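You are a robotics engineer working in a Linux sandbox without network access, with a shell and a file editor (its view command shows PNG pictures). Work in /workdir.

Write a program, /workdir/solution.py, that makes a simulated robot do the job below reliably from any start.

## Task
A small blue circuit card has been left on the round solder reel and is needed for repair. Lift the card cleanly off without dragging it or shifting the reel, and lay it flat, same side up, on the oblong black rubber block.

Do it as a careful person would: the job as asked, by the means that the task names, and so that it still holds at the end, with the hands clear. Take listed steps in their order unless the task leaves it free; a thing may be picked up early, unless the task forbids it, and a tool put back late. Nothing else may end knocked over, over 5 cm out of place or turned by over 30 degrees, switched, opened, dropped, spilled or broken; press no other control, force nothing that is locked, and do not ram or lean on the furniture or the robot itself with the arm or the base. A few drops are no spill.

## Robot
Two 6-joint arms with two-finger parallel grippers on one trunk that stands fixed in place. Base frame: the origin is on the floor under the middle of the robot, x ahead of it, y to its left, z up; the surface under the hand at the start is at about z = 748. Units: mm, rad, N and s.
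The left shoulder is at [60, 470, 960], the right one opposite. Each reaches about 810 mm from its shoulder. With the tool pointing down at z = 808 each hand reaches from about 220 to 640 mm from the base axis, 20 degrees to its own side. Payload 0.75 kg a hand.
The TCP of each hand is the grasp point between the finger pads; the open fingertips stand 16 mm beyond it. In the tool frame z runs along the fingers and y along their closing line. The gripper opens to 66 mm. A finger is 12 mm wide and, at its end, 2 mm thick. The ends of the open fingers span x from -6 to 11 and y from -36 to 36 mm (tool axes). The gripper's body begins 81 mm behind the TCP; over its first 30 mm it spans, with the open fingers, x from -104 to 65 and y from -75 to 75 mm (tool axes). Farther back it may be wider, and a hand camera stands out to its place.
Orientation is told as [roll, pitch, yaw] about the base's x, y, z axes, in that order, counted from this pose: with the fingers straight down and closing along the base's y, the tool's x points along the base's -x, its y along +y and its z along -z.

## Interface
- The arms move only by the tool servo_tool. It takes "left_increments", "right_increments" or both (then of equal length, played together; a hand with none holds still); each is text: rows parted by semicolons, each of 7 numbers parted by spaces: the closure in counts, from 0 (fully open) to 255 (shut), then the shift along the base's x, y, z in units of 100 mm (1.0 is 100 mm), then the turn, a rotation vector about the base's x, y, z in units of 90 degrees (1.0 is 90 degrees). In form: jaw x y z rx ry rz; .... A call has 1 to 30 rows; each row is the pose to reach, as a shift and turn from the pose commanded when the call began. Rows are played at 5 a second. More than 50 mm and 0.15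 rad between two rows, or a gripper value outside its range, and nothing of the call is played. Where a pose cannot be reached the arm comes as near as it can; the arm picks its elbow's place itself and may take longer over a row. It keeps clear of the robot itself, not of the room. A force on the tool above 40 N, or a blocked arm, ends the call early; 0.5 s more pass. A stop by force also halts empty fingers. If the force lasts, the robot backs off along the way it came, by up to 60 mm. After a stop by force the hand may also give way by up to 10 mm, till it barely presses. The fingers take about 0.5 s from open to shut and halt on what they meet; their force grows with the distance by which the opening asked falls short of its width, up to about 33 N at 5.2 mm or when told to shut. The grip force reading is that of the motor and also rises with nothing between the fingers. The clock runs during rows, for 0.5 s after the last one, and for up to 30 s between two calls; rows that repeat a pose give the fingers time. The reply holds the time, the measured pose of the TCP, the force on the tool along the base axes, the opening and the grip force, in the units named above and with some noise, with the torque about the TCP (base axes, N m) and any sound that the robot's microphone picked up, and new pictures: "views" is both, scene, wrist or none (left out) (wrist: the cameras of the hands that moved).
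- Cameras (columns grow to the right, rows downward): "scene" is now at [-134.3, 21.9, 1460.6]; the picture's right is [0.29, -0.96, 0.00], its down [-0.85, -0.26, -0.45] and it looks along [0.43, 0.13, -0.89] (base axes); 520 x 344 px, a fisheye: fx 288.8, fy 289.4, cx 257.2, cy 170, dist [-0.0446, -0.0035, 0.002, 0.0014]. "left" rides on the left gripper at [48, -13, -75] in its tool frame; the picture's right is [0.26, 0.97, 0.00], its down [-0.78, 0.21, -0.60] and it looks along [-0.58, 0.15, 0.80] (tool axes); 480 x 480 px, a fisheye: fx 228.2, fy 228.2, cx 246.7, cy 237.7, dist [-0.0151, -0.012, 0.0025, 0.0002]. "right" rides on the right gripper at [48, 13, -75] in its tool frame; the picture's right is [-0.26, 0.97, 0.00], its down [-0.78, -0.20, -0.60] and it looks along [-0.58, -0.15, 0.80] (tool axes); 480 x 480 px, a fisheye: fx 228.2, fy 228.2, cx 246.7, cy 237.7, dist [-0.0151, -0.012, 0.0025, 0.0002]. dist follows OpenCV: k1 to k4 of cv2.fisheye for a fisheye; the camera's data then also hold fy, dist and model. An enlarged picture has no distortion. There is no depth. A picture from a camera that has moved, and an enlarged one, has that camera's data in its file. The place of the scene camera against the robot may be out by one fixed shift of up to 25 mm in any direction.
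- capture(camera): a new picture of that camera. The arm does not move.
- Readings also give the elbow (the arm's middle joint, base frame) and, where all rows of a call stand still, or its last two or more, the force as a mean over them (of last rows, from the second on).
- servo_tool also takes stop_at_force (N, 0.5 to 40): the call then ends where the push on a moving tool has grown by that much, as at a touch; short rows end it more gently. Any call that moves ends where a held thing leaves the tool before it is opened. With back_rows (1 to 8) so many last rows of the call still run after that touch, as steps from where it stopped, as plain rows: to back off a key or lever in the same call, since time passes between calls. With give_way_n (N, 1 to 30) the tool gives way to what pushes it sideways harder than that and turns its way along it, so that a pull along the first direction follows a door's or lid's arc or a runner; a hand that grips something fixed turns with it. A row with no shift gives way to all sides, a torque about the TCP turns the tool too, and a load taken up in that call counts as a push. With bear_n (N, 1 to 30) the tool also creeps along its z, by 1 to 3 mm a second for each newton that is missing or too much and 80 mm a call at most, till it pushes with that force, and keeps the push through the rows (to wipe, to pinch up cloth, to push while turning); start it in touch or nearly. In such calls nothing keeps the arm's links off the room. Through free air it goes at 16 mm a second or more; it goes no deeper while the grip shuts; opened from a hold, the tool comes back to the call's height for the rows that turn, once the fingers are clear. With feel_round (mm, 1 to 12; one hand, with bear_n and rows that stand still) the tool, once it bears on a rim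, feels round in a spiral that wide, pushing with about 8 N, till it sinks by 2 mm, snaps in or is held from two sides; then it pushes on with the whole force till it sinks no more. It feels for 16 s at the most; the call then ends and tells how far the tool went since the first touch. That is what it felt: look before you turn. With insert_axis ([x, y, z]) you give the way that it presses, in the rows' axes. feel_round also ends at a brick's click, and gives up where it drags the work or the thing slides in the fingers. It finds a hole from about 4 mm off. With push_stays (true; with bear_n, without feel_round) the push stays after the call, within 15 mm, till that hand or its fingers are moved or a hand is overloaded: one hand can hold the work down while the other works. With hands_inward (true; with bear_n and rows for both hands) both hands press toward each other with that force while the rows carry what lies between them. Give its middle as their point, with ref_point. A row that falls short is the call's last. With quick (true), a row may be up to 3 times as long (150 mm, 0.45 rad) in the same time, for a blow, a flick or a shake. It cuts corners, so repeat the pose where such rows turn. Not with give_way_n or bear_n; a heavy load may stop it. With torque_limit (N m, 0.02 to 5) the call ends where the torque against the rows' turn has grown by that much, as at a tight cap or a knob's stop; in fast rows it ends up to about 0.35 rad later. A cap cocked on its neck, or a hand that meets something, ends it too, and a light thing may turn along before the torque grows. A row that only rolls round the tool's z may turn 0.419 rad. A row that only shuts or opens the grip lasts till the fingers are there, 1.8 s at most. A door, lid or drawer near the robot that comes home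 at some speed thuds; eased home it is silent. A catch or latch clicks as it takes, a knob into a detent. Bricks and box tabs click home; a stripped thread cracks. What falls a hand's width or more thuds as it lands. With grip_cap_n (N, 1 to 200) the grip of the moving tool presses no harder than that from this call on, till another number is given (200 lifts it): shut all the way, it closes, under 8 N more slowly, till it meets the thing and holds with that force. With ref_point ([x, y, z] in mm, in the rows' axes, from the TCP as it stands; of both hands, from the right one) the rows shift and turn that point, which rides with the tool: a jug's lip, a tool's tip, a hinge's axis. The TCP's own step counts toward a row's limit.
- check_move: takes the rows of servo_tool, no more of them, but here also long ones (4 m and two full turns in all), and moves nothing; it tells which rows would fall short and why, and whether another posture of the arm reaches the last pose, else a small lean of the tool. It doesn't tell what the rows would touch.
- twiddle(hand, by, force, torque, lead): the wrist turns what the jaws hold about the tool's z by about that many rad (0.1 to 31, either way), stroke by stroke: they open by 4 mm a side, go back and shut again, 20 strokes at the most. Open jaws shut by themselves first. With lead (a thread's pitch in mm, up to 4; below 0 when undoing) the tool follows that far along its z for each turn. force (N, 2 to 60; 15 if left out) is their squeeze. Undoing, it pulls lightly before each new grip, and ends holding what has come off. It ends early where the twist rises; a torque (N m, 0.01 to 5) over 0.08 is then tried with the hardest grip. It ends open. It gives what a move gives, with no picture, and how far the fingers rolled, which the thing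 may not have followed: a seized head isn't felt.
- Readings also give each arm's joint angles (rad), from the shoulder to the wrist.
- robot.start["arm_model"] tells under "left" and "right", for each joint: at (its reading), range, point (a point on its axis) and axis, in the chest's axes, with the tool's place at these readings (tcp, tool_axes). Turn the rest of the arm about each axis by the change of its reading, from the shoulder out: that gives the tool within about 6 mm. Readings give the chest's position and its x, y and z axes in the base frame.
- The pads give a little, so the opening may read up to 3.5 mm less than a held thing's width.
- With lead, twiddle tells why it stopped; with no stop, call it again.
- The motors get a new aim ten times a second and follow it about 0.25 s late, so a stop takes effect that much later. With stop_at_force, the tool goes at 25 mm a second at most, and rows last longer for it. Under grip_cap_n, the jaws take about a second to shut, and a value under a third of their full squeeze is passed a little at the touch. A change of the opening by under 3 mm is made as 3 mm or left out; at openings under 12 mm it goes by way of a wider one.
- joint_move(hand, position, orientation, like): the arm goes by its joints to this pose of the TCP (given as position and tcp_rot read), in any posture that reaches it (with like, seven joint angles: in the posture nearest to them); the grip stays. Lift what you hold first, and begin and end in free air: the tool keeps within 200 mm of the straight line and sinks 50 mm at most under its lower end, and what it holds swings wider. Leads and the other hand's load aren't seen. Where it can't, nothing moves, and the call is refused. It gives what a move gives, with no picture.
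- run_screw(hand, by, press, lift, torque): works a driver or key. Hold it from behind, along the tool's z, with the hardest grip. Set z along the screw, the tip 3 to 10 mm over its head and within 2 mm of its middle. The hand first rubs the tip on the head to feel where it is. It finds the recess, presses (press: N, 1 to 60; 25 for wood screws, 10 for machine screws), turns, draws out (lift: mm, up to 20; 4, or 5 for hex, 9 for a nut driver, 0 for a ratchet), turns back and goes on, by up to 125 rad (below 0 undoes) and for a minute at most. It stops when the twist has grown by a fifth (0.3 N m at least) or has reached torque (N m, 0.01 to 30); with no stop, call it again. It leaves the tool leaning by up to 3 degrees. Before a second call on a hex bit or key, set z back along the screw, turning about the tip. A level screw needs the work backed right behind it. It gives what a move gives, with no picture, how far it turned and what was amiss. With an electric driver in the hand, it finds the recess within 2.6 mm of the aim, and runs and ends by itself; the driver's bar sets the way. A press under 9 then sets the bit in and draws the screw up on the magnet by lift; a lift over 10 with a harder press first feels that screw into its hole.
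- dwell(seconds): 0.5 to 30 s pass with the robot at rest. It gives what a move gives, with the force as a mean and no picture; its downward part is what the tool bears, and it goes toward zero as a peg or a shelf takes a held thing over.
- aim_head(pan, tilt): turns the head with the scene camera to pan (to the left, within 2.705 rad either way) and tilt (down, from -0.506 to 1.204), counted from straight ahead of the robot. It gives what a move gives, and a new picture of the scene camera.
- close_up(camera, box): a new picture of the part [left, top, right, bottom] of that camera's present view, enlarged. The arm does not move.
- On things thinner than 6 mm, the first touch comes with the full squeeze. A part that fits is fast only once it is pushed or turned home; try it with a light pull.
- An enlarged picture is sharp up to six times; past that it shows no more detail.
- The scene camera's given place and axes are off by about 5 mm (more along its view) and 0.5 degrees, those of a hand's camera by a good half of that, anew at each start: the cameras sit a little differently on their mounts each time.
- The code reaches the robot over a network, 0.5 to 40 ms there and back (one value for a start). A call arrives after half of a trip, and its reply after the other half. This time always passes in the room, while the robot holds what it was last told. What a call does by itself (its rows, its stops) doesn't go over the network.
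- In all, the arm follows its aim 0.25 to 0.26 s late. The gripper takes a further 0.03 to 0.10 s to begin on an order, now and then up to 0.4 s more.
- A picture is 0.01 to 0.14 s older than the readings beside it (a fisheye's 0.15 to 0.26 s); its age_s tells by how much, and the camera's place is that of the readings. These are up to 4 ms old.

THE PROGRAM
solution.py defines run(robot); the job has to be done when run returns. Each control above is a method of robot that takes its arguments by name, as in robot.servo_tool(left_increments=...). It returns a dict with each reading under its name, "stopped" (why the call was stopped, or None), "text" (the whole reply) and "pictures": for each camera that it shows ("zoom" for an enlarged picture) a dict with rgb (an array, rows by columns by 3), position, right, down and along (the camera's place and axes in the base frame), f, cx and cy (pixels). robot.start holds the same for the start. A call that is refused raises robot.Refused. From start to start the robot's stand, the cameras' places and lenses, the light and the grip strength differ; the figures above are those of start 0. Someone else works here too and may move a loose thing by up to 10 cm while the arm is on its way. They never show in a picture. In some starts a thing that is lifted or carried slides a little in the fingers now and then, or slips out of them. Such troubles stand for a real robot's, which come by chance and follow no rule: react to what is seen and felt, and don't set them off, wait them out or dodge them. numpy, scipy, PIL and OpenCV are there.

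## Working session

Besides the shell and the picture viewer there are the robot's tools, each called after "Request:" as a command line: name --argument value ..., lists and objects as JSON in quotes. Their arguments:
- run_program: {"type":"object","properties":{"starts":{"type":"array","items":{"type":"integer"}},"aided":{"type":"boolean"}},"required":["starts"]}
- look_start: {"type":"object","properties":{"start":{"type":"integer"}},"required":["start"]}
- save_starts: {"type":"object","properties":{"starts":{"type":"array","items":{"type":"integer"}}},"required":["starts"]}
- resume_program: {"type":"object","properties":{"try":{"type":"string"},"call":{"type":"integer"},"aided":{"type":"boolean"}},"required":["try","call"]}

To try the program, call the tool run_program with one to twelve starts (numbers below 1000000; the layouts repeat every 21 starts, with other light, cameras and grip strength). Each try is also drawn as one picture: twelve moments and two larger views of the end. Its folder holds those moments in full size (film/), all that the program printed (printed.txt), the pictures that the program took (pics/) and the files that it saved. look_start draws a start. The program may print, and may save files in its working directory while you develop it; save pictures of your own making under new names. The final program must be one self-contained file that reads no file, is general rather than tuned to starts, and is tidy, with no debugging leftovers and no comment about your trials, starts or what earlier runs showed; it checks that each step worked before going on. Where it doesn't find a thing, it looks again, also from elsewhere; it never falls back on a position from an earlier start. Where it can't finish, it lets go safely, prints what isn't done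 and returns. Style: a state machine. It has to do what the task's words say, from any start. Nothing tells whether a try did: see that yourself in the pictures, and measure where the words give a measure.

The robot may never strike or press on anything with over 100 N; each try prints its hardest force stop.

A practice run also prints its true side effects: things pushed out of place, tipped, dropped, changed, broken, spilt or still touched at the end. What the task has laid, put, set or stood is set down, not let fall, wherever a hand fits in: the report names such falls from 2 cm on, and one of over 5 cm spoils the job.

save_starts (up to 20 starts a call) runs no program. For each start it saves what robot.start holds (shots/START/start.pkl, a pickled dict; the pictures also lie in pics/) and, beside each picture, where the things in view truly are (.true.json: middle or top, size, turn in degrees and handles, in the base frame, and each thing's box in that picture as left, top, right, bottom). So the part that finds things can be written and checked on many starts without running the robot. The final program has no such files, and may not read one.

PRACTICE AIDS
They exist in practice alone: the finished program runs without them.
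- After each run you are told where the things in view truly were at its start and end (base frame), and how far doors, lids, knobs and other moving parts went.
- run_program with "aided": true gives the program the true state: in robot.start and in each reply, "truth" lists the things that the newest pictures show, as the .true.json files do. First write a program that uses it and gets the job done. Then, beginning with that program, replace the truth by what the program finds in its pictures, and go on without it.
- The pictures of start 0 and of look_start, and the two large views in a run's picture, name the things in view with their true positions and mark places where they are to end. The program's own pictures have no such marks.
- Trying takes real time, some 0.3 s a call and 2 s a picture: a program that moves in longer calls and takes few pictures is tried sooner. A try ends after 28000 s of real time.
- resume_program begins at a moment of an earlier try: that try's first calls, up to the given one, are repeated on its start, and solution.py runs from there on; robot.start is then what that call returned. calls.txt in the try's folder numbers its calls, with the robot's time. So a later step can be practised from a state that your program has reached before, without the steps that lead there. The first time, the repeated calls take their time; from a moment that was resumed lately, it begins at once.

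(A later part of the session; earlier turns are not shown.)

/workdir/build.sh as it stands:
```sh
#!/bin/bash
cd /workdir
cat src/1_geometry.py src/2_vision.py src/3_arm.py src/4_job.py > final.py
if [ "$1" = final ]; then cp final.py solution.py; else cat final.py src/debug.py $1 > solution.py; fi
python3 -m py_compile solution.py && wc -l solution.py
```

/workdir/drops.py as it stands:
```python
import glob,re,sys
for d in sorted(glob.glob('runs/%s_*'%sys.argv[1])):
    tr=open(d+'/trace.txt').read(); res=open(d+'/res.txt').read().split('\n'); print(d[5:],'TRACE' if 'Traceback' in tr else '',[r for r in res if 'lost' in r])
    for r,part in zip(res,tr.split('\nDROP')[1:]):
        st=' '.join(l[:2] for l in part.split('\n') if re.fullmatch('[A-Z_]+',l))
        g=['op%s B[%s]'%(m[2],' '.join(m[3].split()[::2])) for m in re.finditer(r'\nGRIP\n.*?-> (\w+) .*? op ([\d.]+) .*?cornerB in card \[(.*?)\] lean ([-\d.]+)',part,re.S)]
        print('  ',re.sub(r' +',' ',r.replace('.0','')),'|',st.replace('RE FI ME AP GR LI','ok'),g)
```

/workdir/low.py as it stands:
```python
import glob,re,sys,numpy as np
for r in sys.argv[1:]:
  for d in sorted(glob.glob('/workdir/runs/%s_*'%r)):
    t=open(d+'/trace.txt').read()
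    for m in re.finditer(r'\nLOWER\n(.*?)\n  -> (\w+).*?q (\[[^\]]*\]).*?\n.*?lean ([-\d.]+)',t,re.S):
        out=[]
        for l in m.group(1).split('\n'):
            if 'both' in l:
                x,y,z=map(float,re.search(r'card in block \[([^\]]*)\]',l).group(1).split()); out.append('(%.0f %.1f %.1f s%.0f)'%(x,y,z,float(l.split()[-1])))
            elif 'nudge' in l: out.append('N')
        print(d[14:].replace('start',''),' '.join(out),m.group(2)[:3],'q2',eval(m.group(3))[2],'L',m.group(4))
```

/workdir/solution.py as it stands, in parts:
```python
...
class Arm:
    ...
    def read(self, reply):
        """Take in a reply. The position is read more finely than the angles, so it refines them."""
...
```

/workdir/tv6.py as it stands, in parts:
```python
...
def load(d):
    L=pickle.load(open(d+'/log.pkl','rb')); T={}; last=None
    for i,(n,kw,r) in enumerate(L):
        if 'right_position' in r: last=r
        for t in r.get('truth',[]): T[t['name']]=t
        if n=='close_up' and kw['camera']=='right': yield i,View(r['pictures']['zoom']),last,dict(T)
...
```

```bash
cd /workdir && python3 drops.py 030; python3 low.py 030
```

```text
030_start1  []
   drop 0 u0.6 call 38 at [-59 14 766] y-82 t6 -> DONE 71s moved {'rubber block': 3, 'solder reel': 4, 'eel tweezers': 6, 'phone board': 4, 'harging port': 4, 'silicone mat': 3, 'weezers leaf': 7} | ok FI CA LO RE VE RE ['op31.5 B[17.9 -1.0]']
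030_start4  []
   drop 0 u0.6 call 38 at [-56 17 766] y-84 t5 -> DONE 71s moved {} | ok FI CA LO RE VE RE ['op31.5 B[18.4 -1.2]']
030_start5  []
   drop 0 u0.5 call 38 at [-50 14 766] y-85 t5 -> DONE 65s moved {} | ok FI CA LO RE VE RE ['op31.6 B[21.2 -1.6]']
030_start6  []
   drop 0 u0.6 call 40 at [-54 14 766] y-85 t5 -> DONE 61s moved {} | ok FI CA LO RE VE RE ['op31.6 B[19.9 -1.4]']
030_1 (4 -3.7 13.5 s3) N (3 -2.5 13.3 s4) (1 -2.1 8.8 s4) (0 -1.2 3.7 s5) (0 -1.1 1.3 s2) REL q2 0.89 L 36.3
030_4 (4 -2.3 21.6 s12) N (3 -3.9 21.5 s11) (0 -0.8 6.4 s10) (-1 0.5 4.3 s7) N (2 -2.2 5.4 s8) (1 -0.9 3.9 s5) (0 0.2 3.2 s1) (0 0.4 3.1 s1) REL q2 0.68 L 30.3
030_5 (2 -5.4 15.0 s0) N (2 -2.3 15.3 s0) (0 -0.6 7.2 s3) (-2 0.2 2.2 s1) REL q2 0.85 L 17.7
030_6 (4 -0.3 7.7 s6) (3 1.0 3.9 s3) N (1 -1.1 4.1 s2) (1 -0.8 6.2 s1) (-0 0.5 2.3 s1) REL q2 0.71 L 22.0
```

```bash
cd /workdir && python3 - <<'E'
import pickle,numpy as np
L=pickle.load(open('runs/030_start1/log.pkl','rb')); last={}
for i,(n,k,r) in enumerate(L):
    for t in r.get('truth',[]):
        if t['name'] in ('phone board','red silicone mat'):
            v=(tuple(t['centre']),t.get('yaw'),t.get('tilt'))
            if t['name'] in last and np.abs(np.subtract(v[0],last[t['name']][1][0])).max()>=1: print(i,n,t['name'],last[t['name']],v,r['right_force'])
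            last[t['name']]=(i,v)
E
sed -n '/^DROP/,$p' runs/030_start1/trace.txt | sed -n '/^APPROACH/,/^FIND_BLOCK/p' | sed 's/dq \[[^]]*\] err \[[^]]*\]//; s/q \[[^]]*\]//; s/sold \[.*//; s/block \[[^]]*\] y[-0-9.]* s[0-9.]*//' | cut -c1-190
```

```text
64 servo_tool phone board (63, ((371.0, 64.0, 764.0), -89.0, 0)) ((373.0, 64.0, 764.0), -89.0, 0) [5.2, 6.3, -2.2]
65 servo_tool phone board (64, ((373.0, 64.0, 764.0), -89.0, 0)) ((373.0, 65.0, 761.0), -87.0, 0) [1.4, 1.9, 0.2]
65 servo_tool red silicone mat (64, ((400.0, 102.0, 761.0), -90.0, 0)) ((400.0, 103.0, 764.0), -90.0, 1) [1.4, 1.9, 0.2]
APPROACH
   50 t=62.0 jaws 42 moved [ 0.0 -0.4 -1.8] d op 42.1 blue [378.0, 40.0, 766.0] y-82.0 t6 
   51 t=64.3 want [  0.3  -1.9 -19.8] got [ -1.6  -0.7 -21.7]  sag [  0 -30  -8  -1   1   6] op 42.1
   53 t=66.9 want [ 10.4  -1.1 -10.4] got [11.3 -0.6 -8.4]  sag [  0 -29  -6   2   0   2] op 42.1
      nudge [-1.0 -1.2 -2.8] [ 1.1  1.6 -0.1] shares [-0.8  1.2 -1.0  1.1 -0.5 -0.2] blue [378.0, 40.0, 766.0] y-82.0 t6 
   55 t=69.1 want [-0.9 -1.0 -2.6] got [-1.6 -0.4 -1.5]  sag [ -1 -28  -6   1  -1   1] op 42.1
      nudge [ 1.2 -0.0 -0.7] [-0.3 -0.0 -0.2] shares [-0.2 -1.0 -0.3 -0.0  0.1 -0.1] blue [378.0, 40.0, 766.0] y-82.0 t6 
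   57 t=71.1 want [ 1.1 -0.2 -0.4] got [0.9 0.1 0.2]  sag [  0 -28  -6   0  -2   3] op 42.1
      nudge [  0.1  -0.6 -10.5] [ 0.7 -0.0 -0.0] shares [-0.6  0.0 -8.5 -0.0 -0.2 -0.0] blue [378.0, 40.0, 766.0] y-82.0 t6 
   60 t=73.8 want [ -0.1  -2.7 -11.1] got [  0.0  -2.2 -10.2]  sag [ -1 -28  -4   3  -3   0] op 41.9
      nudge [ 1.7  1.1 -1.3] [-1.6  0.6  1.0] shares [ 0.2 -0.6 -1.3  0.3  0.3  0.3] blue [378.0, 40.0, 766.0] y-82.0 t6 
   62 t=75.8 want [ 0.9  0.3 -1.4] got [ 0.6  0.8 -0.4]  sag [ -1 -28  -4   2  -4   2] op 41.9
  -> GRIP card [394.7  30.3 780.0] y92.0 s6.2   op 41.9 0.0 | blue [378.0, 40.0, 767.0] y-82.0 t6 
     cornerB in card [19.1  0.6 -1.1] lean 32.7 yaxis [-1.5  1.1] card in block [-97.8 -38.3   1.7]
GRIP
   64 t=76.9 jaws 36 moved [ 0.1 -0.6 -0.6] d op 35.9 blue [379.0, 40.0, 767.0] y-84.0 t6 
   65 t=78.3 jaws 0 moved [0.7 1.0 2.5] d op 31.5 blue [377.0, 41.0, 770.0] y-85.0 t1 
  -> LIFT card [394.2  31.3 783.7] y89.5 s0.4   op 31.5 8.1 | blue [377.0, 41.0, 770.0] y-85.0 t1 
     cornerB in card [17.9 -0.0 -1.0] lean 39.1 yaxis [0.6 1.7] card in block [-96.8 -37.9   5.5]
LIFT
   67 t=81.2 want [ 1.7  1.9 10.0] got [1.7 0.5 5.9]  sag [ -1 -30  -6   0  -1   5] op 31.5
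   68 t=84.3 want [-1.7 -0.5 24.1] got [-1.7 -1.2 23.4]  sag [  0 -31  -6   0  -2   4] op 31.5
  -> FIND_BLOCK card [394.3  31.0 813.6] y89.5 s0.8   op 31.5 8.7 | blue [379.0, 41.0, 800.0] y-85.0 t1 
     cornerB in card [17.9  0.0 -0.8] lean 39.4 yaxis [0.6 1.6] card in block [-97.1 -38.0  35.3]
FIND_BLOCK
```

View /workdir/runs/030_start1/film.png

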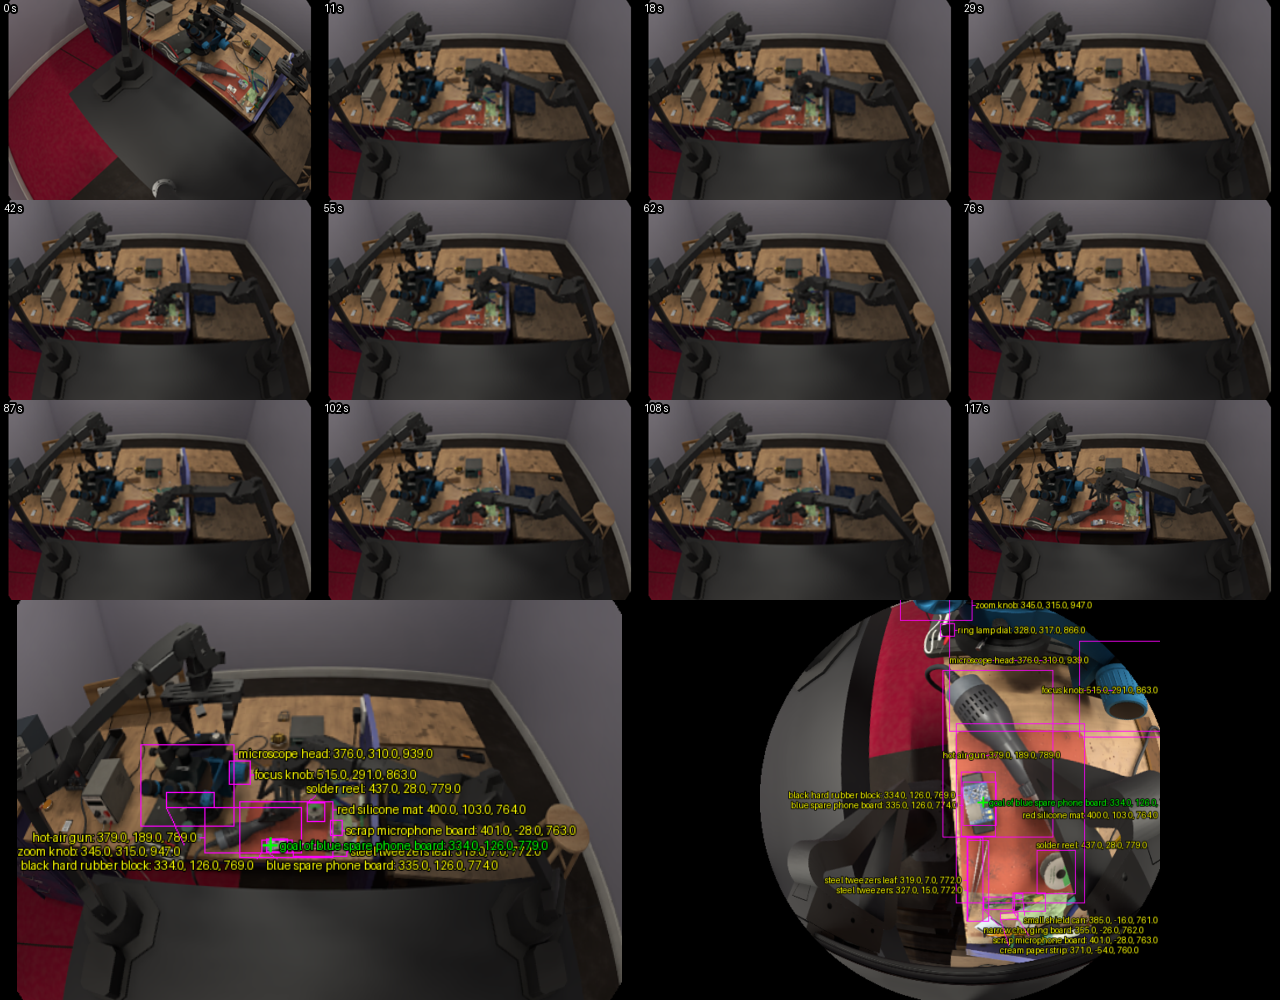

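```bash
cd /workdir && rm -rf src_v5 && cp -r src src_v5 && ./build.sh final && python3 - <<'E'
import ast,re,collections
s=open('solution.py').read(); t=ast.parse(s)
names=collections.Counter(re.findall(r'[A-Za-z_]\w*',s))
defs=set()
for n in ast.walk(t):
    if isinstance(n,(ast.FunctionDef,ast.ClassDef)): defs.add(n.name)
    if isinstance(n,ast.Name) and isinstance(n.ctx,ast.Store): defs.add(n.id)
    if isinstance(n,ast.Attribute) and isinstance(n.ctx,ast.Store): defs.add(n.attr)
    if isinstance(n,ast.alias): defs.add(n.asname or n.name)
    if isinstance(n,ast.arg): defs.add(n.arg)
print('used once:',sorted(d for d in defs if names[d]<2))
print('long:',[i+1 for i,l in enumerate(s.split('\n')) if len(l)>120])
print([l for l in s.split('\n') if re.search(r'open\(|truth|pickle|debug|trial run|practice|start \d|TODO',l)])
E
grep -n "print(" solution.py; sed -n '/def plan_hold/,/def line_up(/p' solution.py; sed -n '/^class Arm/,/def read/p' solution.py
```

```text
1167 solution.py
used once: ['__call__', '__matmul__', 'approach', 'carry', 'give_up', 'lift', 'recover', 'release', 'retreat', 'seek_block', 'survey', 'verify']
long: []
[]
815:                print(f"{state.name} was halted: {reason}")
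1131:        print("The card lies flat on the block.")
1162:        print(f"Not done: {self.trouble}.")
    def plan_hold(self, depth):
        """The hold nearest the card's middle that clears the reel, with the least lean that is in reach.

        Down beside the reel, room for the fingers counts for more than bringing the card level to the block.
        """
        def serves(place):
            return all(self.hand.reaches(self.hand.tool_for(place.moved(UP * height) @ hold))
                       for height in (0, CARRY_HEIGHT))

        alongs = sorted(np.arange(-18, 19 + depth, 0.25), key=abs)
        holds = [max((leaning_fingers(lean, along, depth) for along in alongs), key=self.clearance) for lean in LEANS]
        for hold, leaning_more in zip(holds, holds[1:]):
            cramped = not self.on_reel and self.clearance(leaning_more) < self.clearance(hold)
            if serves(self.card) and (cramped or serves(self.hand.drawn_in(self.goal(), -REACH_TO_SPARE))):
                return hold
        return holds[-1]

    def line_up(self, height, tolerance, tries):
class Arm:
    """Moves the soft arm by its joints.

    A joint stands still until its command leads it by enough to overcome its load and friction.
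    The lead for the load is learnt from each move; that for friction is given only while it moves.
    """
    PLAY = np.array([2, 22, 6, 3, 4, 2.5]) / 1000        # about half of each joint's dead band
    SCATTER = np.array([1.5, 4, 4, 2, 2, 2]) / 1000      # how exactly each joint can be set
    LEARNING = np.array([0.4, 0.7, 0.3, 0.3, 0.3, 0.3])
    MOST_LEARNT = 0.015                                  # since the last swing; more would come of pressing
    MOST_MISS = 17.0                                     # a free move ends nearer to its aim than this
    SHOULDER = np.eye(6)[1]

    def __init__(self, robot):
        self.robot, self.chain = robot, Kinematics(robot.start)
        self.closure = 0
        self.read(robot.start)
        self.command = self.angles.copy()
        self.sag = self.free_sag = np.zeros(6)

    def read(self, reply):
```

Request:
run_program --starts '[72,73,74,75,76,77,78,79,80,81,82,83]'

```text
start 72: the program ran to its end; ended at 60 s after 49 calls; force stops 0; side effects: none; picture: runs/031_start72/film.png
truly, at the start (base frame, mm): blue spare phone board middle [480.0, -16.0, 788.0], turned -92.0 degrees; black hard rubber block middle [385.0, 75.0, 766.0], turned -80.0 degrees; solder reel middle [487.0, -24.0, 775.0], turned -90.0 degrees; zoom knob middle [395.0, 265.0, 947.0], turned to 60.0 degrees (shut 0.0, open 240.0); microscope head middle [426.0, 260.0, 939.0], slid to -0.3 (shut -20.0, open 30.0); ring lamp dial middle [378.0, 267.0, 866.0], turned to 0.0 degrees (shut 0.0, open 180.0); steel tweezers leaf middle [373.0, -45.0, 767.0], turned to -0.0 degrees (shut 0.0, open 4.0); steel tweezers middle [380.0, -36.0, 767.0], turned 77.0 degrees; hot-air gun middle [428.0, 139.0, 789.0],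 turned -61.0 degrees; narrow charging board middle [405.0, -76.0, 762.0], turned -171.0 degrees; small phone display middle [394.0, -128.0, 761.0], turned -136.0 degrees; gold screwdriver middle [423.0, -139.0, 767.0], turned -9.0 degrees; syringe plunger middle [450.0, -148.0, 780.0], slid to 0.0 (shut 0.0, open 45.0); cream paper strip middle [421.0, -104.0, 760.0], its own corners [[408.0, -99.0, 760.0], [408.0, -109.0, 760.0], [434.0, -109.0, 760.0], [434.0, -99.0, 760.0]], 100% lying open; grey rubber boot middle [412.0, -158.0, 762.0], turned -115.0 degrees; scrap microphone board middle [451.0, -78.0, 763.0], turned -162.0 degrees
truly, at the end (base frame, mm): blue spare phone board middle [385.0, 74.0, 772.0], turned -80.0 degrees; black hard rubber block middle [385.0, 75.0, 766.0], turned -80.0 degrees; solder reel middle [486.0, -23.0, 775.0], turned -90.0 degrees; hot-air gun middle [429.0, 137.0, 789.0], turned -61.0 degrees; burnt charging port middle [408.0, 24.0, 765.0], turned -89.0 degrees; phone board middle [421.0, 14.0, 764.0], turned -89.0 degrees; red silicone mat middle [450.0, 52.0, 761.0], turned -90.0 degrees; steel tweezers leaf middle [373.0, -45.0, 767.0], turned to -0.0 degrees (shut 0.0, open 4.0); steel tweezers middle [380.0, -36.0, 767.0], turned 77.0 degrees; microscope head middle [426.0, 260.0, 939.0], slid to -0.3 (shut -20.0, open 30.0); zoom knob middle [395.0, 265.0, 947.0], turned to 60.0 degrees (shut 0.0, open 240.0); ring lamp dial middle [378.0, 267.0, 866.0], turned to 0.0 degrees (shut 0.0, open 180.0); small shield can middle [435.0, -66.0, 761.0], turned -90.0 degrees; narrow charging board middle [405.0, -76.0, 762.0], turned -171.0 degrees; scrap microphone board middle [451.0, -78.0, 763.0], turned -162.0 degrees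; cream paper strip middle [421.0, -104.0, 760.0], its own corners [[408.0, -99.0, 760.0], [408.0, -109.0, 760.0], [434.0, -109.0, 760.0], [434.0, -99.0, 760.0]], 100% lying open
truly, parts that move: zoom knob turns from 0 (shut) to 240 (open) degrees: 60 at the start, 60 to 60 on the way, 60 at the end; microscope head slides from -20 (shut) to 30 (open) mm: -0.3 at the start, -0.3 to -0.3 on the way, -0.3 at the end; ring lamp dial turns from 0 (shut) to 180 (open) degrees: 0 at the start, 0 to 0 on the way, 0 at the end; steel tweezers leaf turns from 0 (shut) to 4 (open) degrees: -0 at the start, -0 to -0 on the way, -0 at the end; syringe plunger slides from 0 (shut) to 45 (open) mm: 0 at the start, 0 to 0 on the way, 0 at the end
The card lies flat on the block.

start 73: the program ran to its end; ended at 60 s after 47 calls; force stops 0; side effects: none; picture: runs/031_start73/film.png
truly, at the start (base frame, mm): blue spare phone board middle [429.0, 34.0, 788.0], turned -92.0 degrees; black hard rubber block middle [335.0, 125.0, 766.0], turned -80.0 degrees; solder reel middle [437.0, 26.0, 775.0], turned -90.0 degrees; zoom knob middle [345.0, 315.0, 947.0], turned to 60.0 degrees (shut 0.0, open 240.0); microscope head middle [375.0, 310.0, 939.0], slid to -0.3 (shut -20.0, open 30.0); ring lamp dial middle [328.0, 317.0, 866.0], turned to 0.0 degrees (shut 0.0, open 180.0); syringe plunger middle [400.0, -98.0, 780.0], slid to 0.0 (shut 0.0, open 45.0); gold screwdriver middle [373.0, -89.0, 767.0], turned -9.0 degrees; hot-air gun middle [378.0, 189.0, 789.0], turned -61.0 degrees; small phone display middle [344.0, -78.0, 761.0], turned -136.0 degrees; grey rubber boot middle [362.0, -107.0, 762.0], turned -115.0 degrees; cream paper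 strip middle [371.0, -54.0, 760.0], its own corners [[358.0, -49.0, 760.0], [358.0, -59.0, 760.0], [384.0, -59.0, 760.0], [384.0, -49.0, 760.0]], 100% lying open; narrow charging board middle [355.0, -26.0, 762.0], turned -171.0 degrees; paper scrap middle [399.0, -78.0, 760.0], its own corners [[383.0, -67.0, 760.0], [381.0, -84.0, 760.0], [415.0, -88.0, 760.0], [417.0, -71.0, 760.0]], 100% lying open; steel tweezers middle [330.0, 14.0, 767.0], turned 77.0 degrees; steel tweezers leaf middle [323.0, 5.0, 767.0], turned to -0.0 degrees (shut 0.0, open 4.0)
truly, at the end (base frame, mm): blue spare phone board middle [334.0, 126.0, 772.0], turned -80.0 degrees; black hard rubber block middle [335.0, 125.0, 766.0], turned -80.0 degrees; solder reel middle [437.0, 26.0, 775.0], turned -90.0 degrees; hot-air gun middle [379.0, 188.0, 789.0], turned -61.0 degrees; burnt charging port middle [358.0, 74.0, 765.0], turned -89.0 degrees; red silicone mat middle [400.0, 102.0, 761.0], turned -90.0 degrees; phone board middle [371.0, 64.0, 764.0], turned -89.0 degrees; microscope head middle [375.0, 310.0, 939.0], slid to -0.3 (shut -20.0, open 30.0); zoom knob middle [345.0, 315.0, 947.0], turned to 60.0 degrees (shut 0.0, open 240.0); ring lamp dial middle [328.0, 317.0, 866.0], turned to 0.0 degrees (shut 0.0, open 180.0); steel tweezers leaf middle [323.0, 5.0, 767.0], turned to -0.0 degrees (shut 0.0, open 4.0); steel tweezers middle [330.0, 14.0, 767.0], turned 77.0 degrees; small shield can middle [385.0, -15.0, 761.0], turned -90.0 degrees; narrow charging board middle [355.0, -26.0, 762.0], turned -171.0 degrees; scrap microphone board middle [401.0, -28.0, 763.0], turned -162.0 degrees; cream paper strip middle [371.0, -54.0, 760.0], its own corners [[358.0, -49.0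, 760.0], [358.0, -59.0, 760.0], [384.0, -59.0, 760.0], [384.0, -49.0, 760.0]], 100% lying open
truly, parts that move: zoom knob turns from 0 (shut) to 240 (open) degrees: 60 at the start, 60 to 60 on the way, 60 at the end; microscope head slides from -20 (shut) to 30 (open) mm: -0.3 at the start, -0.3 to -0.3 on the way, -0.3 at the end; ring lamp dial turns from 0 (shut) to 180 (open) degrees: 0 at the start, 0 to 0 on the way, 0 at the end; syringe plunger slides from 0 (shut) to 45 (open) mm: 0 at the start, 0 to 0 on the way, 0 at the end; steel tweezers leaf turns from 0 (shut) to 4 (open) degrees: -0 at the start, -0 to -0 on the way, -0 at the end; focus knob turns from -200 (shut) to 300 (open) degrees: -3.2 at the start, -3.2 to -3.2 on the way, -3.2 at the end
The card lies flat on the block.

start 74: the program ran to its end; ended at 69 s after 57 calls; force stops 0; side effects: none; picture: runs/031_start74/film.png
truly, at the start (base frame, mm): blue spare phone board middle [430.0, -16.0, 788.0], turned -92.0 degrees; black hard rubber block middle [335.0, 75.0, 766.0], turned -80.0 degrees; solder reel middle [437.0, -24.0, 775.0], turned -90.0 degrees; zoom knob middle [345.0, 265.0, 947.0], turned to 60.0 degrees (shut 0.0, open 240.0); microscope head middle [376.0, 260.0, 939.0], slid to -0.3 (shut -20.0, open 30.0); ring lamp dial middle [328.0, 267.0, 866.0], turned to 0.0 degrees (shut 0.0, open 180.0); hot-air gun middle [378.0, 139.0, 789.0], turned -61.0 degrees; focus knob middle [515.0, 241.0, 863.0], turned to -3.2 degrees (shut -200.0, open 300.0); lid middle [376.0, 327.0, 787.0], turned -90.0 degrees; red silicone mat middle [400.0, 52.0, 761.0], turned -90.0 degrees; white coded backlight module middle [359.0, 298.0, 761.0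], turned -98.0 degrees; phone board middle [371.0, 14.0, 764.0], turned -89.0 degrees; microscope middle [425.0, 349.0, 895.0], turned -98.0 degrees; white cable offcut middle [286.0, 373.0, 778.0]; steel tweezers leaf middle [323.0, -45.0, 767.0], turned to -0.0 degrees (shut 0.0, open 4.0); steel tweezers middle [330.0, -36.0, 767.0], turned 77.0 degrees
truly, at the end (base frame, mm): blue spare phone board middle [335.0, 76.0, 772.0], turned -80.0 degrees; black hard rubber block middle [335.0, 75.0, 766.0], turned -80.0 degrees; solder reel middle [437.0, -24.0, 775.0], turned -90.0 degrees; hot-air gun middle [379.0, 138.0, 789.0], turned -61.0 degrees; burnt charging port middle [358.0, 24.0, 765.0], turned -89.0 degrees; phone board middle [371.0, 14.0, 764.0], turned -89.0 degrees; red silicone mat middle [400.0, 52.0, 761.0], turned -90.0 degrees; microscope head middle [376.0, 260.0, 939.0], slid to -0.3 (shut -20.0, open 30.0); zoom knob middle [345.0, 265.0, 947.0], turned to 60.0 degrees (shut 0.0, open 240.0); ring lamp dial middle [328.0, 267.0, 866.0], turned to 0.0 degrees (shut 0.0, open 180.0); steel tweezers leaf middle [323.0, -45.0, 767.0], turned to -0.0 degrees (shut 0.0, open 4.0); steel tweezers middle [330.0, -36.0, 767.0], turned 77.0 degrees; narrow charging board middle [355.0, -76.0, 762.0], turned -171.0 degrees; scrap microphone board middle [401.0, -78.0, 763.0], turned -162.0 degrees; cream paper strip middle [371.0, -104.0, 760.0], its own corners [[358.0, -99.0, 760.0], [358.0, -109.0, 760.0], [384.0, -109.0, 760.0], [384.0, -99.0, 760.0]], 100% lying open; focus knob middle [515.0, 241.0, 863.0], turned to -3.2 degrees (shut -200.0, open 300.0)
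truly, parts that move: zoom knob turns from 0 (shut) to 240 (open) degrees: 60 at the start, 60 to 60 on the way, 60 at the end; microscope head slides from -20 (shut) to 30 (open) mm: -0.3 at the start, -0.3 to -0.3 on the way, -0.3 at the end; ring lamp dial turns from 0 (shut) to 180 (open) degrees: 0 at the start, 0 to 0 on the way, 0 at the end; focus knob turns from -200 (shut) to 300 (open) degrees: -3.2 at the start, -3.2 to -3.2 on the way, -3.2 at the end; steel tweezers leaf turns from 0 (shut) to 4 (open) degrees: -0 at the start, -0 to -0 on the way, -0 at the end; syringe plunger slides from 0 (shut) to 45 (open) mm: 0 at the start, 0 to 0 on the way, 0 at the end
The card lies flat on the block.

start 75: the program ran to its end; ended at 97 s after 77 calls; force stops 0; side effects: none; picture: runs/031_start75/film.png
truly, at the start (base frame, mm): blue spare phone board middle [430.0, 34.0, 788.0], turned -92.0 degrees; black hard rubber block middle [335.0, 125.0, 766.0], turned -80.0 degrees; solder reel middle [437.0, 26.0, 775.0], turned -90.0 degrees; microscope head middle [376.0, 310.0, 939.0], slid to -0.3 (shut -20.0, open 30.0); zoom knob middle [345.0, 315.0, 947.0], turned to 60.0 degrees (shut 0.0, open 240.0); ring lamp dial middle [328.0, 317.0, 866.0], turned to 0.0 degrees (shut 0.0, open 180.0); hot-air gun middle [378.0, 189.0, 789.0], turned -61.0 degrees; focus knob middle [515.0, 291.0, 863.0], turned to -3.2 degrees (shut -200.0, open 300.0); red silicone mat middle [400.0, 102.0, 761.0], turned -90.0 degrees; syringe plunger middle [400.0, -98.0, 780.0], slid to 0.0 (shut 0.0, open 45.0); burnt charging port middle [358.0, 74.0, 765.0], turned -89.0 degrees; gold screwdriver middle [373.0, -89.0, 767.0], turned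 -9.0 degrees; microscope middle [425.0, 399.0, 895.0], turned -98.0 degrees; grey rubber boot middle [362.0, -107.0, 762.0], turned -115.0 degrees; small phone display middle [344.0, -78.0, 761.0], turned -136.0 degrees; phone board middle [371.0, 64.0, 764.0], turned -89.0 degrees
truly, at the end (base frame, mm): blue spare phone board middle [335.0, 126.0, 772.0], turned -80.0 degrees; black hard rubber block middle [335.0, 125.0, 766.0], turned -80.0 degrees; solder reel middle [436.0, 27.0, 775.0], turned -90.0 degrees; hot-air gun middle [379.0, 187.0, 789.0], turned -61.0 degrees; burnt charging port middle [358.0, 74.0, 765.0], turned -89.0 degrees; phone board middle [371.0, 64.0, 764.0], turned -89.0 degrees; red silicone mat middle [400.0, 102.0, 761.0], turned -90.0 degrees; steel tweezers middle [330.0, 14.0, 767.0], turned 86.0 degrees; steel tweezers leaf middle [324.0, 4.0, 767.0], turned to -0.0 degrees (shut 0.0, open 4.0); microscope head middle [376.0, 310.0, 939.0], slid to -0.3 (shut -20.0, open 30.0); zoom knob middle [345.0, 315.0, 947.0], turned to 60.0 degrees (shut 0.0, open 240.0); ring lamp dial middle [328.0, 317.0, 866.0], turned to 0.0 degrees (shut 0.0, open 180.0); small shield can middle [385.0, -15.0, 761.0], turned -90.0 degrees; narrow charging board middle [355.0, -26.0, 762.0], turned -171.0 degrees; scrap microphone board middle [401.0, -28.0, 763.0], turned -162.0 degrees; cream paper strip middle [371.0, -54.0, 760.0], its own corners [[358.0, -49.0, 760.0], [358.0, -59.0, 760.0], [384.0, -59.0, 760.0], [384.0, -49.0, 760.0]], 100% lying open
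truly, parts that move: microscope head slides from -20 (shut) to 30 (open) mm: -0.3 at the start, -0.3 to -0.3 on the way, -0.3 at the end; zoom knob turns from 0 (shut) to 240 (open) degrees: 60 at the start, 60 to 60 on the way, 60 at the end; ring lamp dial turns from 0 (shut) to 180 (open) degrees: 0 at the start, 0 to 0 on the way, 0 at the end; focus knob turns from -200 (shut) to 300 (open) degrees: -3.2 at the start, -3.2 to -3.2 on the way, -3.2 at the end; syringe plunger slides from 0 (shut) to 45 (open) mm: 0 at the start, 0 to 0 on the way, 0 at the end; steel tweezers leaf turns from 0 (shut) to 4 (open) degrees: -0 at the start, -0 to -0 on the way, -0 at the end
FIND_BLOCK was halted: stopped in row 9 (right hand): the held thing left the tool; the commanded pose is now the measured one
The card lies flat on the block.

start 76: the program ran to its end; ended at 62 s after 49 calls; force stops 0; side effects: none; picture: runs/031_start76/film.png
truly, at the start (base frame, mm): blue spare phone board middle [430.0, -16.0, 788.0], turned -92.0 degrees; black hard rubber block middle [335.0, 75.0, 766.0], turned -80.0 degrees; solder reel middle [437.0, -24.0, 775.0], turned -90.0 degrees; zoom knob middle [345.0, 265.0, 947.0], turned to 60.0 degrees (shut 0.0, open 240.0); microscope head middle [376.0, 260.0, 939.0], slid to -0.3 (shut -20.0, open 30.0); ring lamp dial middle [328.0, 267.0, 866.0], turned to 0.0 degrees (shut 0.0, open 180.0); syringe plunger middle [400.0, -148.0, 780.0], slid to 0.0 (shut 0.0, open 45.0); gold screwdriver middle [373.0, -139.0, 767.0], turned -9.0 degrees; small phone display middle [344.0, -128.0, 761.0], turned -136.0 degrees; steel tweezers middle [330.0, -36.0, 767.0], turned 77.0 degrees; steel tweezers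 leaf middle [323.0, -45.0, 767.0], turned to -0.0 degrees (shut 0.0, open 4.0); narrow charging board middle [355.0, -76.0, 762.0], turned -171.0 degrees; cream paper strip middle [371.0, -104.0, 760.0], its own corners [[358.0, -99.0, 760.0], [358.0, -109.0, 760.0], [384.0, -109.0, 760.0], [384.0, -99.0, 760.0]], 100% lying open; grey rubber boot middle [362.0, -157.0, 762.0], turned -115.0 degrees; scrap microphone board middle [401.0, -78.0, 763.0], turned -162.0 degrees; paper scrap middle [399.0, -128.0, 760.0], its own corners [[383.0, -117.0, 760.0], [381.0, -134.0, 760.0], [415.0, -138.0, 760.0], [417.0, -121.0, 760.0]], 100% lying open
truly, at the end (base frame, mm): blue spare phone board middle [335.0, 76.0, 772.0], turned -80.0 degrees; black hard rubber block middle [335.0, 75.0, 766.0], turned -80.0 degrees; solder reel middle [437.0, -24.0, 775.0], turned -90.0 degrees; hot-air gun middle [379.0, 138.0, 789.0], turned -61.0 degrees; burnt charging port middle [358.0, 24.0, 765.0], turned -89.0 degrees; red silicone mat middle [400.0, 52.0, 761.0], turned -90.0 degrees; phone board middle [371.0, 14.0, 764.0], turned -89.0 degrees; microscope head middle [376.0, 260.0, 939.0], slid to -0.3 (shut -20.0, open 30.0); zoom knob middle [345.0, 265.0, 947.0], turned to 60.0 degrees (shut 0.0, open 240.0); ring lamp dial middle [328.0, 267.0, 866.0], turned to 0.0 degrees (shut 0.0, open 180.0); steel tweezers leaf middle [323.0, -45.0, 767.0], turned to -0.0 degrees (shut 0.0, open 4.0); steel tweezers middle [330.0, -36.0, 767.0], turned 77.0 degrees; narrow charging board middle [355.0, -76.0, 762.0], turned -171.0 degrees; scrap microphone board middle [401.0, -78.0, 763.0], turned -162.0 degrees; focus knob middle [515.0, 241.0, 863.0], turned to -3.2 degrees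 (shut -200.0, open 300.0); cream paper strip middle [371.0, -104.0, 760.0], its own corners [[358.0, -99.0, 760.0], [358.0, -109.0, 760.0], [384.0, -109.0, 760.0], [384.0, -99.0, 760.0]], 100% lying open
truly, parts that move: zoom knob turns from 0 (shut) to 240 (open) degrees: 60 at the start, 60 to 60 on the way, 60 at the end; microscope head slides from -20 (shut) to 30 (open) mm: -0.3 at the start, -0.3 to -0.3 on the way, -0.3 at the end; ring lamp dial turns from 0 (shut) to 180 (open) degrees: 0 at the start, 0 to 0 on the way, 0 at the end; syringe plunger slides from 0 (shut) to 45 (open) mm: 0 at the start, 0 to 0 on the way, 0 at the end; steel tweezers leaf turns from 0 (shut) to 4 (open) degrees: -0 at the start, -0 to -0 on the way, -0 at the end; focus knob turns from -200 (shut) to 300 (open) degrees: -3.2 at the start, -3.2 to -3.2 on the way, -3.2 at the end
The card lies flat on the block.

start 77: the program ran to its end; ended at 61 s after 49 calls; force stops 0; side effects: none; picture: runs/031_start77/film.png
truly, at the start (base frame, mm): blue spare phone board middle [429.0, 34.0, 788.0], turned -92.0 degrees; black hard rubber block middle [335.0, 125.0, 766.0], turned -80.0 degrees; solder reel middle [437.0, 26.0, 775.0], turned -90.0 degrees; zoom knob middle [345.0, 315.0, 947.0], turned to 60.0 degrees (shut 0.0, open 240.0); microscope head middle [375.0, 310.0, 939.0], slid to -0.3 (shut -20.0, open 30.0); syringe plunger middle [400.0, -98.0, 780.0], slid to 0.0 (shut 0.0, open 45.0); gold screwdriver middle [373.0, -89.0, 767.0], turned -9.0 degrees; steel tweezers middle [330.0, 14.0, 767.0], turned 77.0 degrees; narrow charging board middle [355.0, -26.0, 762.0], turned -171.0 degrees; steel tweezers leaf middle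 [323.0, 5.0, 767.0], turned to -0.0 degrees (shut 0.0, open 4.0); cream paper strip middle [371.0, -54.0, 760.0], its own corners [[358.0, -49.0, 760.0], [358.0, -59.0, 760.0], [384.0, -59.0, 760.0], [384.0, -49.0, 760.0]], 100% lying open; small phone display middle [344.0, -78.0, 761.0], turned -136.0 degrees; small shield can middle [385.0, -15.0, 761.0], turned -90.0 degrees; scrap microphone board middle [401.0, -28.0, 763.0], turned -162.0 degrees; grey rubber boot middle [362.0, -107.0, 762.0], turned -115.0 degrees; paper scrap middle [399.0, -78.0, 760.0], its own corners [[383.0, -67.0, 760.0], [381.0, -84.0, 760.0], [415.0, -88.0, 760.0], [417.0, -71.0, 760.0]], 100% lying open
truly, at the end (base frame, mm): blue spare phone board middle [334.0, 124.0, 772.0], turned -80.0 degrees; black hard rubber block middle [335.0, 125.0, 766.0], turned -80.0 degrees; solder reel middle [437.0, 26.0, 775.0], turned -90.0 degrees; hot-air gun middle [379.0, 188.0, 789.0], turned -61.0 degrees; burnt charging port middle [358.0, 74.0, 765.0], turned -89.0 degrees; phone board middle [371.0, 64.0, 764.0], turned -89.0 degrees; red silicone mat middle [400.0, 102.0, 761.0], turned -90.0 degrees; zoom knob middle [345.0, 315.0, 947.0], turned to 60.0 degrees (shut 0.0, open 240.0); steel tweezers leaf middle [323.0, 5.0, 767.0], turned to -0.0 degrees (shut 0.0, open 4.0); steel tweezers middle [330.0, 14.0, 767.0], turned 77.0 degrees; microscope head middle [375.0, 310.0, 939.0], slid to -0.3 (shut -20.0, open 30.0); ring lamp dial middle [328.0, 317.0, 866.0], turned to 0.0 degrees (shut 0.0, open 180.0); small shield can middle [385.0, -15.0, 761.0], turned -90.0 degrees; narrow charging board middle [355.0, -26.0, 762.0], turned -171.0 degrees; scrap microphone board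 middle [401.0, -28.0, 763.0], turned -162.0 degrees; cream paper strip middle [371.0, -54.0, 760.0], its own corners [[358.0, -49.0, 760.0], [358.0, -59.0, 760.0], [384.0, -59.0, 760.0], [384.0, -49.0, 760.0]], 100% lying open
truly, parts that move: zoom knob turns from 0 (shut) to 240 (open) degrees: 60 at the start, 60 to 60 on the way, 60 at the end; microscope head slides from -20 (shut) to 30 (open) mm: -0.3 at the start, -0.3 to -0.3 on the way, -0.3 at the end; syringe plunger slides from 0 (shut) to 45 (open) mm: 0 at the start, 0 to 0 on the way, 0 at the end; steel tweezers leaf turns from 0 (shut) to 4 (open) degrees: -0 at the start, -0 to -0 on the way, -0 at the end; focus knob turns from -200 (shut) to 300 (open) degrees: -3.2 at the start, -3.2 to -3.2 on the way, -3.2 at the end; ring lamp dial turns from 0 (shut) to 180 (open) degrees: 0 at the start, 0 to 0 on the way, 0 at the end
The card lies flat on the block.

start 78: the program ran to its end; ended at 64 s after 51 calls; force stops 0; side effects: none; picture: runs/031_start78/film.png
truly, at the start (base frame, mm): blue spare phone board middle [430.0, -16.0, 788.0], turned -92.0 degrees; black hard rubber block middle [335.0, 75.0, 766.0], turned -80.0 degrees; solder reel middle [437.0, -24.0, 775.0], turned -90.0 degrees; zoom knob middle [345.0, 265.0, 947.0], turned to 60.0 degrees (shut 0.0, open 240.0); microscope head middle [375.0, 260.0, 939.0], slid to -0.3 (shut -20.0, open 30.0); ring lamp dial middle [328.0, 267.0, 866.0], turned to 0.0 degrees (shut 0.0, open 180.0); hot-air gun middle [378.0, 139.0, 789.0], turned -61.0 degrees; focus knob middle [515.0, 241.0, 863.0], turned to -3.2 degrees (shut -200.0, open 300.0); steel tweezers leaf middle [323.0, -45.0, 767.0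], turned to -0.0 degrees (shut 0.0, open 4.0); steel tweezers middle [330.0, -36.0, 767.0], turned 77.0 degrees; small phone display middle [344.0, -128.0, 761.0], turned -136.0 degrees; gold screwdriver middle [373.0, -139.0, 767.0], turned -9.0 degrees; syringe plunger middle [400.0, -148.0, 780.0], slid to 0.0 (shut 0.0, open 45.0); narrow charging board middle [355.0, -76.0, 762.0], turned -171.0 degrees; grey rubber boot middle [362.0, -157.0, 762.0], turned -115.0 degrees; cream paper strip middle [371.0, -104.0, 760.0], its own corners [[358.0, -99.0, 760.0], [358.0, -109.0, 760.0], [384.0, -109.0, 760.0], [384.0, -99.0, 760.0]], 100% lying open
truly, at the end (base frame, mm): blue spare phone board middle [335.0, 74.0, 772.0], turned -81.0 degrees; black hard rubber block middle [335.0, 75.0, 766.0], turned -80.0 degrees; solder reel middle [437.0, -24.0, 775.0], turned -90.0 degrees; hot-air gun middle [379.0, 138.0, 789.0], turned -61.0 degrees; burnt charging port middle [358.0, 24.0, 765.0], turned -89.0 degrees; red silicone mat middle [400.0, 52.0, 761.0], turned -90.0 degrees; microscope head middle [375.0, 260.0, 939.0], slid to -0.3 (shut -20.0, open 30.0); zoom knob middle [345.0, 265.0, 947.0], turned to 60.0 degrees (shut 0.0, open 240.0); phone board middle [371.0, 14.0, 764.0], turned -89.0 degrees; ring lamp dial middle [328.0, 267.0, 866.0], turned to 0.0 degrees (shut 0.0, open 180.0); steel tweezers leaf middle [323.0, -45.0, 767.0], turned to -0.0 degrees (shut 0.0, open 4.0); steel tweezers middle [330.0, -36.0, 767.0], turned 77.0 degrees; small shield can middle [385.0, -65.0, 761.0], turned -90.0 degrees; narrow charging board middle [355.0, -76.0, 762.0], turned -171.0 degrees; scrap microphone board middle [401.0, -78.0, 763.0], turned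 -162.0 degrees; focus knob middle [515.0, 241.0, 863.0], turned to -3.2 degrees (shut -200.0, open 300.0)
truly, parts that move: zoom knob turns from 0 (shut) to 240 (open) degrees: 60 at the start, 60 to 60 on the way, 60 at the end; microscope head slides from -20 (shut) to 30 (open) mm: -0.3 at the start, -0.3 to -0.3 on the way, -0.3 at the end; ring lamp dial turns from 0 (shut) to 180 (open) degrees: 0 at the start, 0 to 0 on the way, 0 at the end; focus knob turns from -200 (shut) to 300 (open) degrees: -3.2 at the start, -3.2 to -3.2 on the way, -3.2 at the end; steel tweezers leaf turns from 0 (shut) to 4 (open) degrees: -0 at the start, -0 to -0 on the way, -0 at the end; syringe plunger slides from 0 (shut) to 45 (open) mm: 0 at the start, 0 to 0 on the way, 0 at the end
The card lies flat on the block.

start 79: the program ran to its end; ended at 58 s after 45 calls; force stops 0; side effects: none; picture: runs/031_start79/film.png
truly, at the start (base frame, mm): blue spare phone board middle [430.0, 34.0, 788.0], turned -92.0 degrees; black hard rubber block middle [335.0, 125.0, 766.0], turned -80.0 degrees; solder reel middle [437.0, 26.0, 775.0], turned -90.0 degrees; microscope head middle [375.0, 310.0, 939.0], slid to -0.3 (shut -20.0, open 30.0); zoom knob middle [345.0, 315.0, 947.0], turned to 60.0 degrees (shut 0.0, open 240.0); focus knob middle [515.0, 291.0, 863.0], turned to -3.2 degrees (shut -200.0, open 300.0); microscope middle [425.0, 399.0, 895.0], turned -98.0 degrees; syringe plunger middle [400.0, -98.0, 780.0], slid to 0.0 (shut 0.0, open 45.0); gold screwdriver middle [373.0, -89.0, 767.0], turned -9.0 degrees; small phone display middle [344.0, -78.0, 761.0], turned -136.0 degrees; spares box lid middle [605.0, 399.0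, 838.0], turned to -0.0 degrees (shut 0.0, open 100.0); cream paper strip middle [371.0, -54.0, 760.0], its own corners [[358.0, -49.0, 760.0], [358.0, -59.0, 760.0], [384.0, -59.0, 760.0], [384.0, -49.0, 760.0]], 100% lying open; narrow charging board middle [355.0, -26.0, 762.0], turned -171.0 degrees; grey rubber boot middle [362.0, -107.0, 762.0], turned -115.0 degrees; steel tweezers middle [330.0, 14.0, 767.0], turned 77.0 degrees; steel tweezers leaf middle [323.0, 5.0, 767.0], turned to -0.0 degrees (shut 0.0, open 4.0)
truly, at the end (base frame, mm): blue spare phone board middle [334.0, 123.0, 772.0], turned -80.0 degrees; black hard rubber block middle [335.0, 125.0, 766.0], turned -80.0 degrees; solder reel middle [437.0, 26.0, 775.0], turned -90.0 degrees; hot-air gun middle [379.0, 188.0, 789.0], turned -61.0 degrees; burnt charging port middle [358.0, 74.0, 765.0], turned -89.0 degrees; red silicone mat middle [400.0, 102.0, 761.0], turned -90.0 degrees; phone board middle [371.0, 64.0, 764.0], turned -89.0 degrees; microscope head middle [375.0, 310.0, 939.0], slid to -0.3 (shut -20.0, open 30.0); zoom knob middle [345.0, 315.0, 947.0], turned to 60.0 degrees (shut 0.0, open 240.0); ring lamp dial middle [328.0, 317.0, 866.0], turned to 0.0 degrees (shut 0.0, open 180.0); steel tweezers leaf middle [323.0, 5.0, 767.0], turned to -0.0 degrees (shut 0.0, open 4.0); steel tweezers middle [330.0, 14.0, 767.0], turned 77.0 degrees; small shield can middle [385.0, -15.0, 761.0], turned -90.0 degrees; narrow charging board middle [355.0, -26.0, 762.0], turned -171.0 degrees; scrap microphone board middle [401.0, -28.0, 763.0], turned -162.0 degrees; focus knob middle [515.0, 291.0, 863.0], turned to -3.2 degrees (shut -200.0, open 300.0)
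truly, parts that move: microscope head slides from -20 (shut) to 30 (open) mm: -0.3 at the start, -0.3 to -0.3 on the way, -0.3 at the end; zoom knob turns from 0 (shut) to 240 (open) degrees: 60 at the start, 60 to 60 on the way, 60 at the end; focus knob turns from -200 (shut) to 300 (open) degrees: -3.2 at the start, -3.2 to -3.2 on the way, -3.2 at the end; syringe plunger slides from 0 (shut) to 45 (open) mm: 0 at the start, 0 to 0 on the way, 0 at the end; spares box lid turns from 0 (shut) to 100 (open) degrees: -0 at the start, -0 to -0 on the way, -0 at the end; steel tweezers leaf turns from 0 (shut) to 4 (open) degrees: -0 at the start, -0 to -0 on the way, -0 at the end; ring lamp dial turns from 0 (shut) to 180 (open) degrees: 0 at the start, 0 to 0 on the way, 0 at the end
The card lies flat on the block.

start 80: the program ran to its end; ended at 68 s after 55 calls; force stops 0; side effects: none; picture: runs/031_start80/film.png
truly, at the start (base frame, mm): blue spare phone board middle [430.0, -16.0, 788.0], turned -92.0 degrees; black hard rubber block middle [335.0, 75.0, 766.0], turned -80.0 degrees; solder reel middle [437.0, -24.0, 775.0], turned -90.0 degrees; zoom knob middle [345.0, 265.0, 947.0], turned to 60.0 degrees (shut 0.0, open 240.0); microscope head middle [376.0, 260.0, 939.0], slid to -0.3 (shut -20.0, open 30.0); syringe plunger middle [400.0, -148.0, 780.0], slid to 0.0 (shut 0.0, open 45.0); gold screwdriver middle [373.0, -139.0, 767.0], turned -9.0 degrees; steel tweezers middle [330.0, -36.0, 767.0], turned 77.0 degrees; steel tweezers leaf middle [323.0, -45.0, 767.0], turned to -0.0 degrees (shut 0.0, open 4.0); narrow charging board middle [355.0, -76.0, 762.0], turned -171.0 degrees; small phone display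 middle [344.0, -128.0, 761.0], turned -136.0 degrees; cream paper strip middle [371.0, -104.0, 760.0], its own corners [[358.0, -99.0, 760.0], [358.0, -109.0, 760.0], [384.0, -109.0, 760.0], [384.0, -99.0, 760.0]], 100% lying open; scrap microphone board middle [401.0, -78.0, 763.0], turned -162.0 degrees; grey rubber boot middle [362.0, -157.0, 762.0], turned -115.0 degrees; paper scrap middle [399.0, -128.0, 760.0], its own corners [[383.0, -117.0, 760.0], [381.0, -134.0, 760.0], [415.0, -138.0, 760.0], [417.0, -121.0, 760.0]], 100% lying open; green wiping cloth middle [425.0, -94.0, 764.0], its own corners [[386.0, -66.0, 762.0], [387.0, -124.0, 763.0], [461.0, -120.0, 768.0], [464.0, -68.0, 768.0]], 93% lying open
truly, at the end (base frame, mm): blue spare phone board middle [336.0, 74.0, 772.0], turned -79.0 degrees; black hard rubber block middle [335.0, 75.0, 766.0], turned -80.0 degrees; solder reel middle [436.0, -23.0, 775.0], turned -90.0 degrees; hot-air gun middle [379.0, 138.0, 789.0], turned -61.0 degrees; burnt charging port middle [358.0, 24.0, 765.0], turned -89.0 degrees; red silicone mat middle [400.0, 52.0, 761.0], turned -90.0 degrees; phone board middle [371.0, 14.0, 764.0], turned -89.0 degrees; microscope head middle [376.0, 260.0, 939.0], slid to -0.3 (shut -20.0, open 30.0); zoom knob middle [345.0, 265.0, 947.0], turned to 60.0 degrees (shut 0.0, open 240.0); ring lamp dial middle [328.0, 267.0, 866.0], turned to 0.0 degrees (shut 0.0, open 180.0); steel tweezers leaf middle [323.0, -45.0, 767.0], turned to -0.0 degrees (shut 0.0, open 4.0); steel tweezers middle [330.0, -36.0, 767.0], turned 77.0 degrees; small shield can middle [385.0, -65.0, 761.0], turned -90.0 degrees; narrow charging board middle [355.0, -76.0, 762.0], turned -171.0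 degrees; scrap microphone board middle [401.0, -78.0, 763.0], turned -162.0 degrees; cream paper strip middle [371.0, -104.0, 760.0], its own corners [[358.0, -99.0, 760.0], [358.0, -109.0, 760.0], [384.0, -109.0, 760.0], [384.0, -99.0, 760.0]], 100% lying open
truly, parts that move: zoom knob turns from 0 (shut) to 240 (open) degrees: 60 at the start, 60 to 60 on the way, 60 at the end; microscope head slides from -20 (shut) to 30 (open) mm: -0.3 at the start, -0.3 to -0.3 on the way, -0.3 at the end; syringe plunger slides from 0 (shut) to 45 (open) mm: 0 at the start, 0 to 0 on the way, 0 at the end; steel tweezers leaf turns from 0 (shut) to 4 (open) degrees: -0 at the start, -0 to -0 on the way, -0 at the end; ring lamp dial turns from 0 (shut) to 180 (open) degrees: 0 at the start, 0 to 0 on the way, 0 at the end; focus knob turns from -200 (shut) to 300 (open) degrees: -3.2 at the start, -3.2 to -3.2 on the way, -3.2 at the end
The card lies flat on the block.

start 81: the program ran to its end; ended at 106 s after 87 calls; force stops 0; side effects: none; picture: runs/031_start81/film.png
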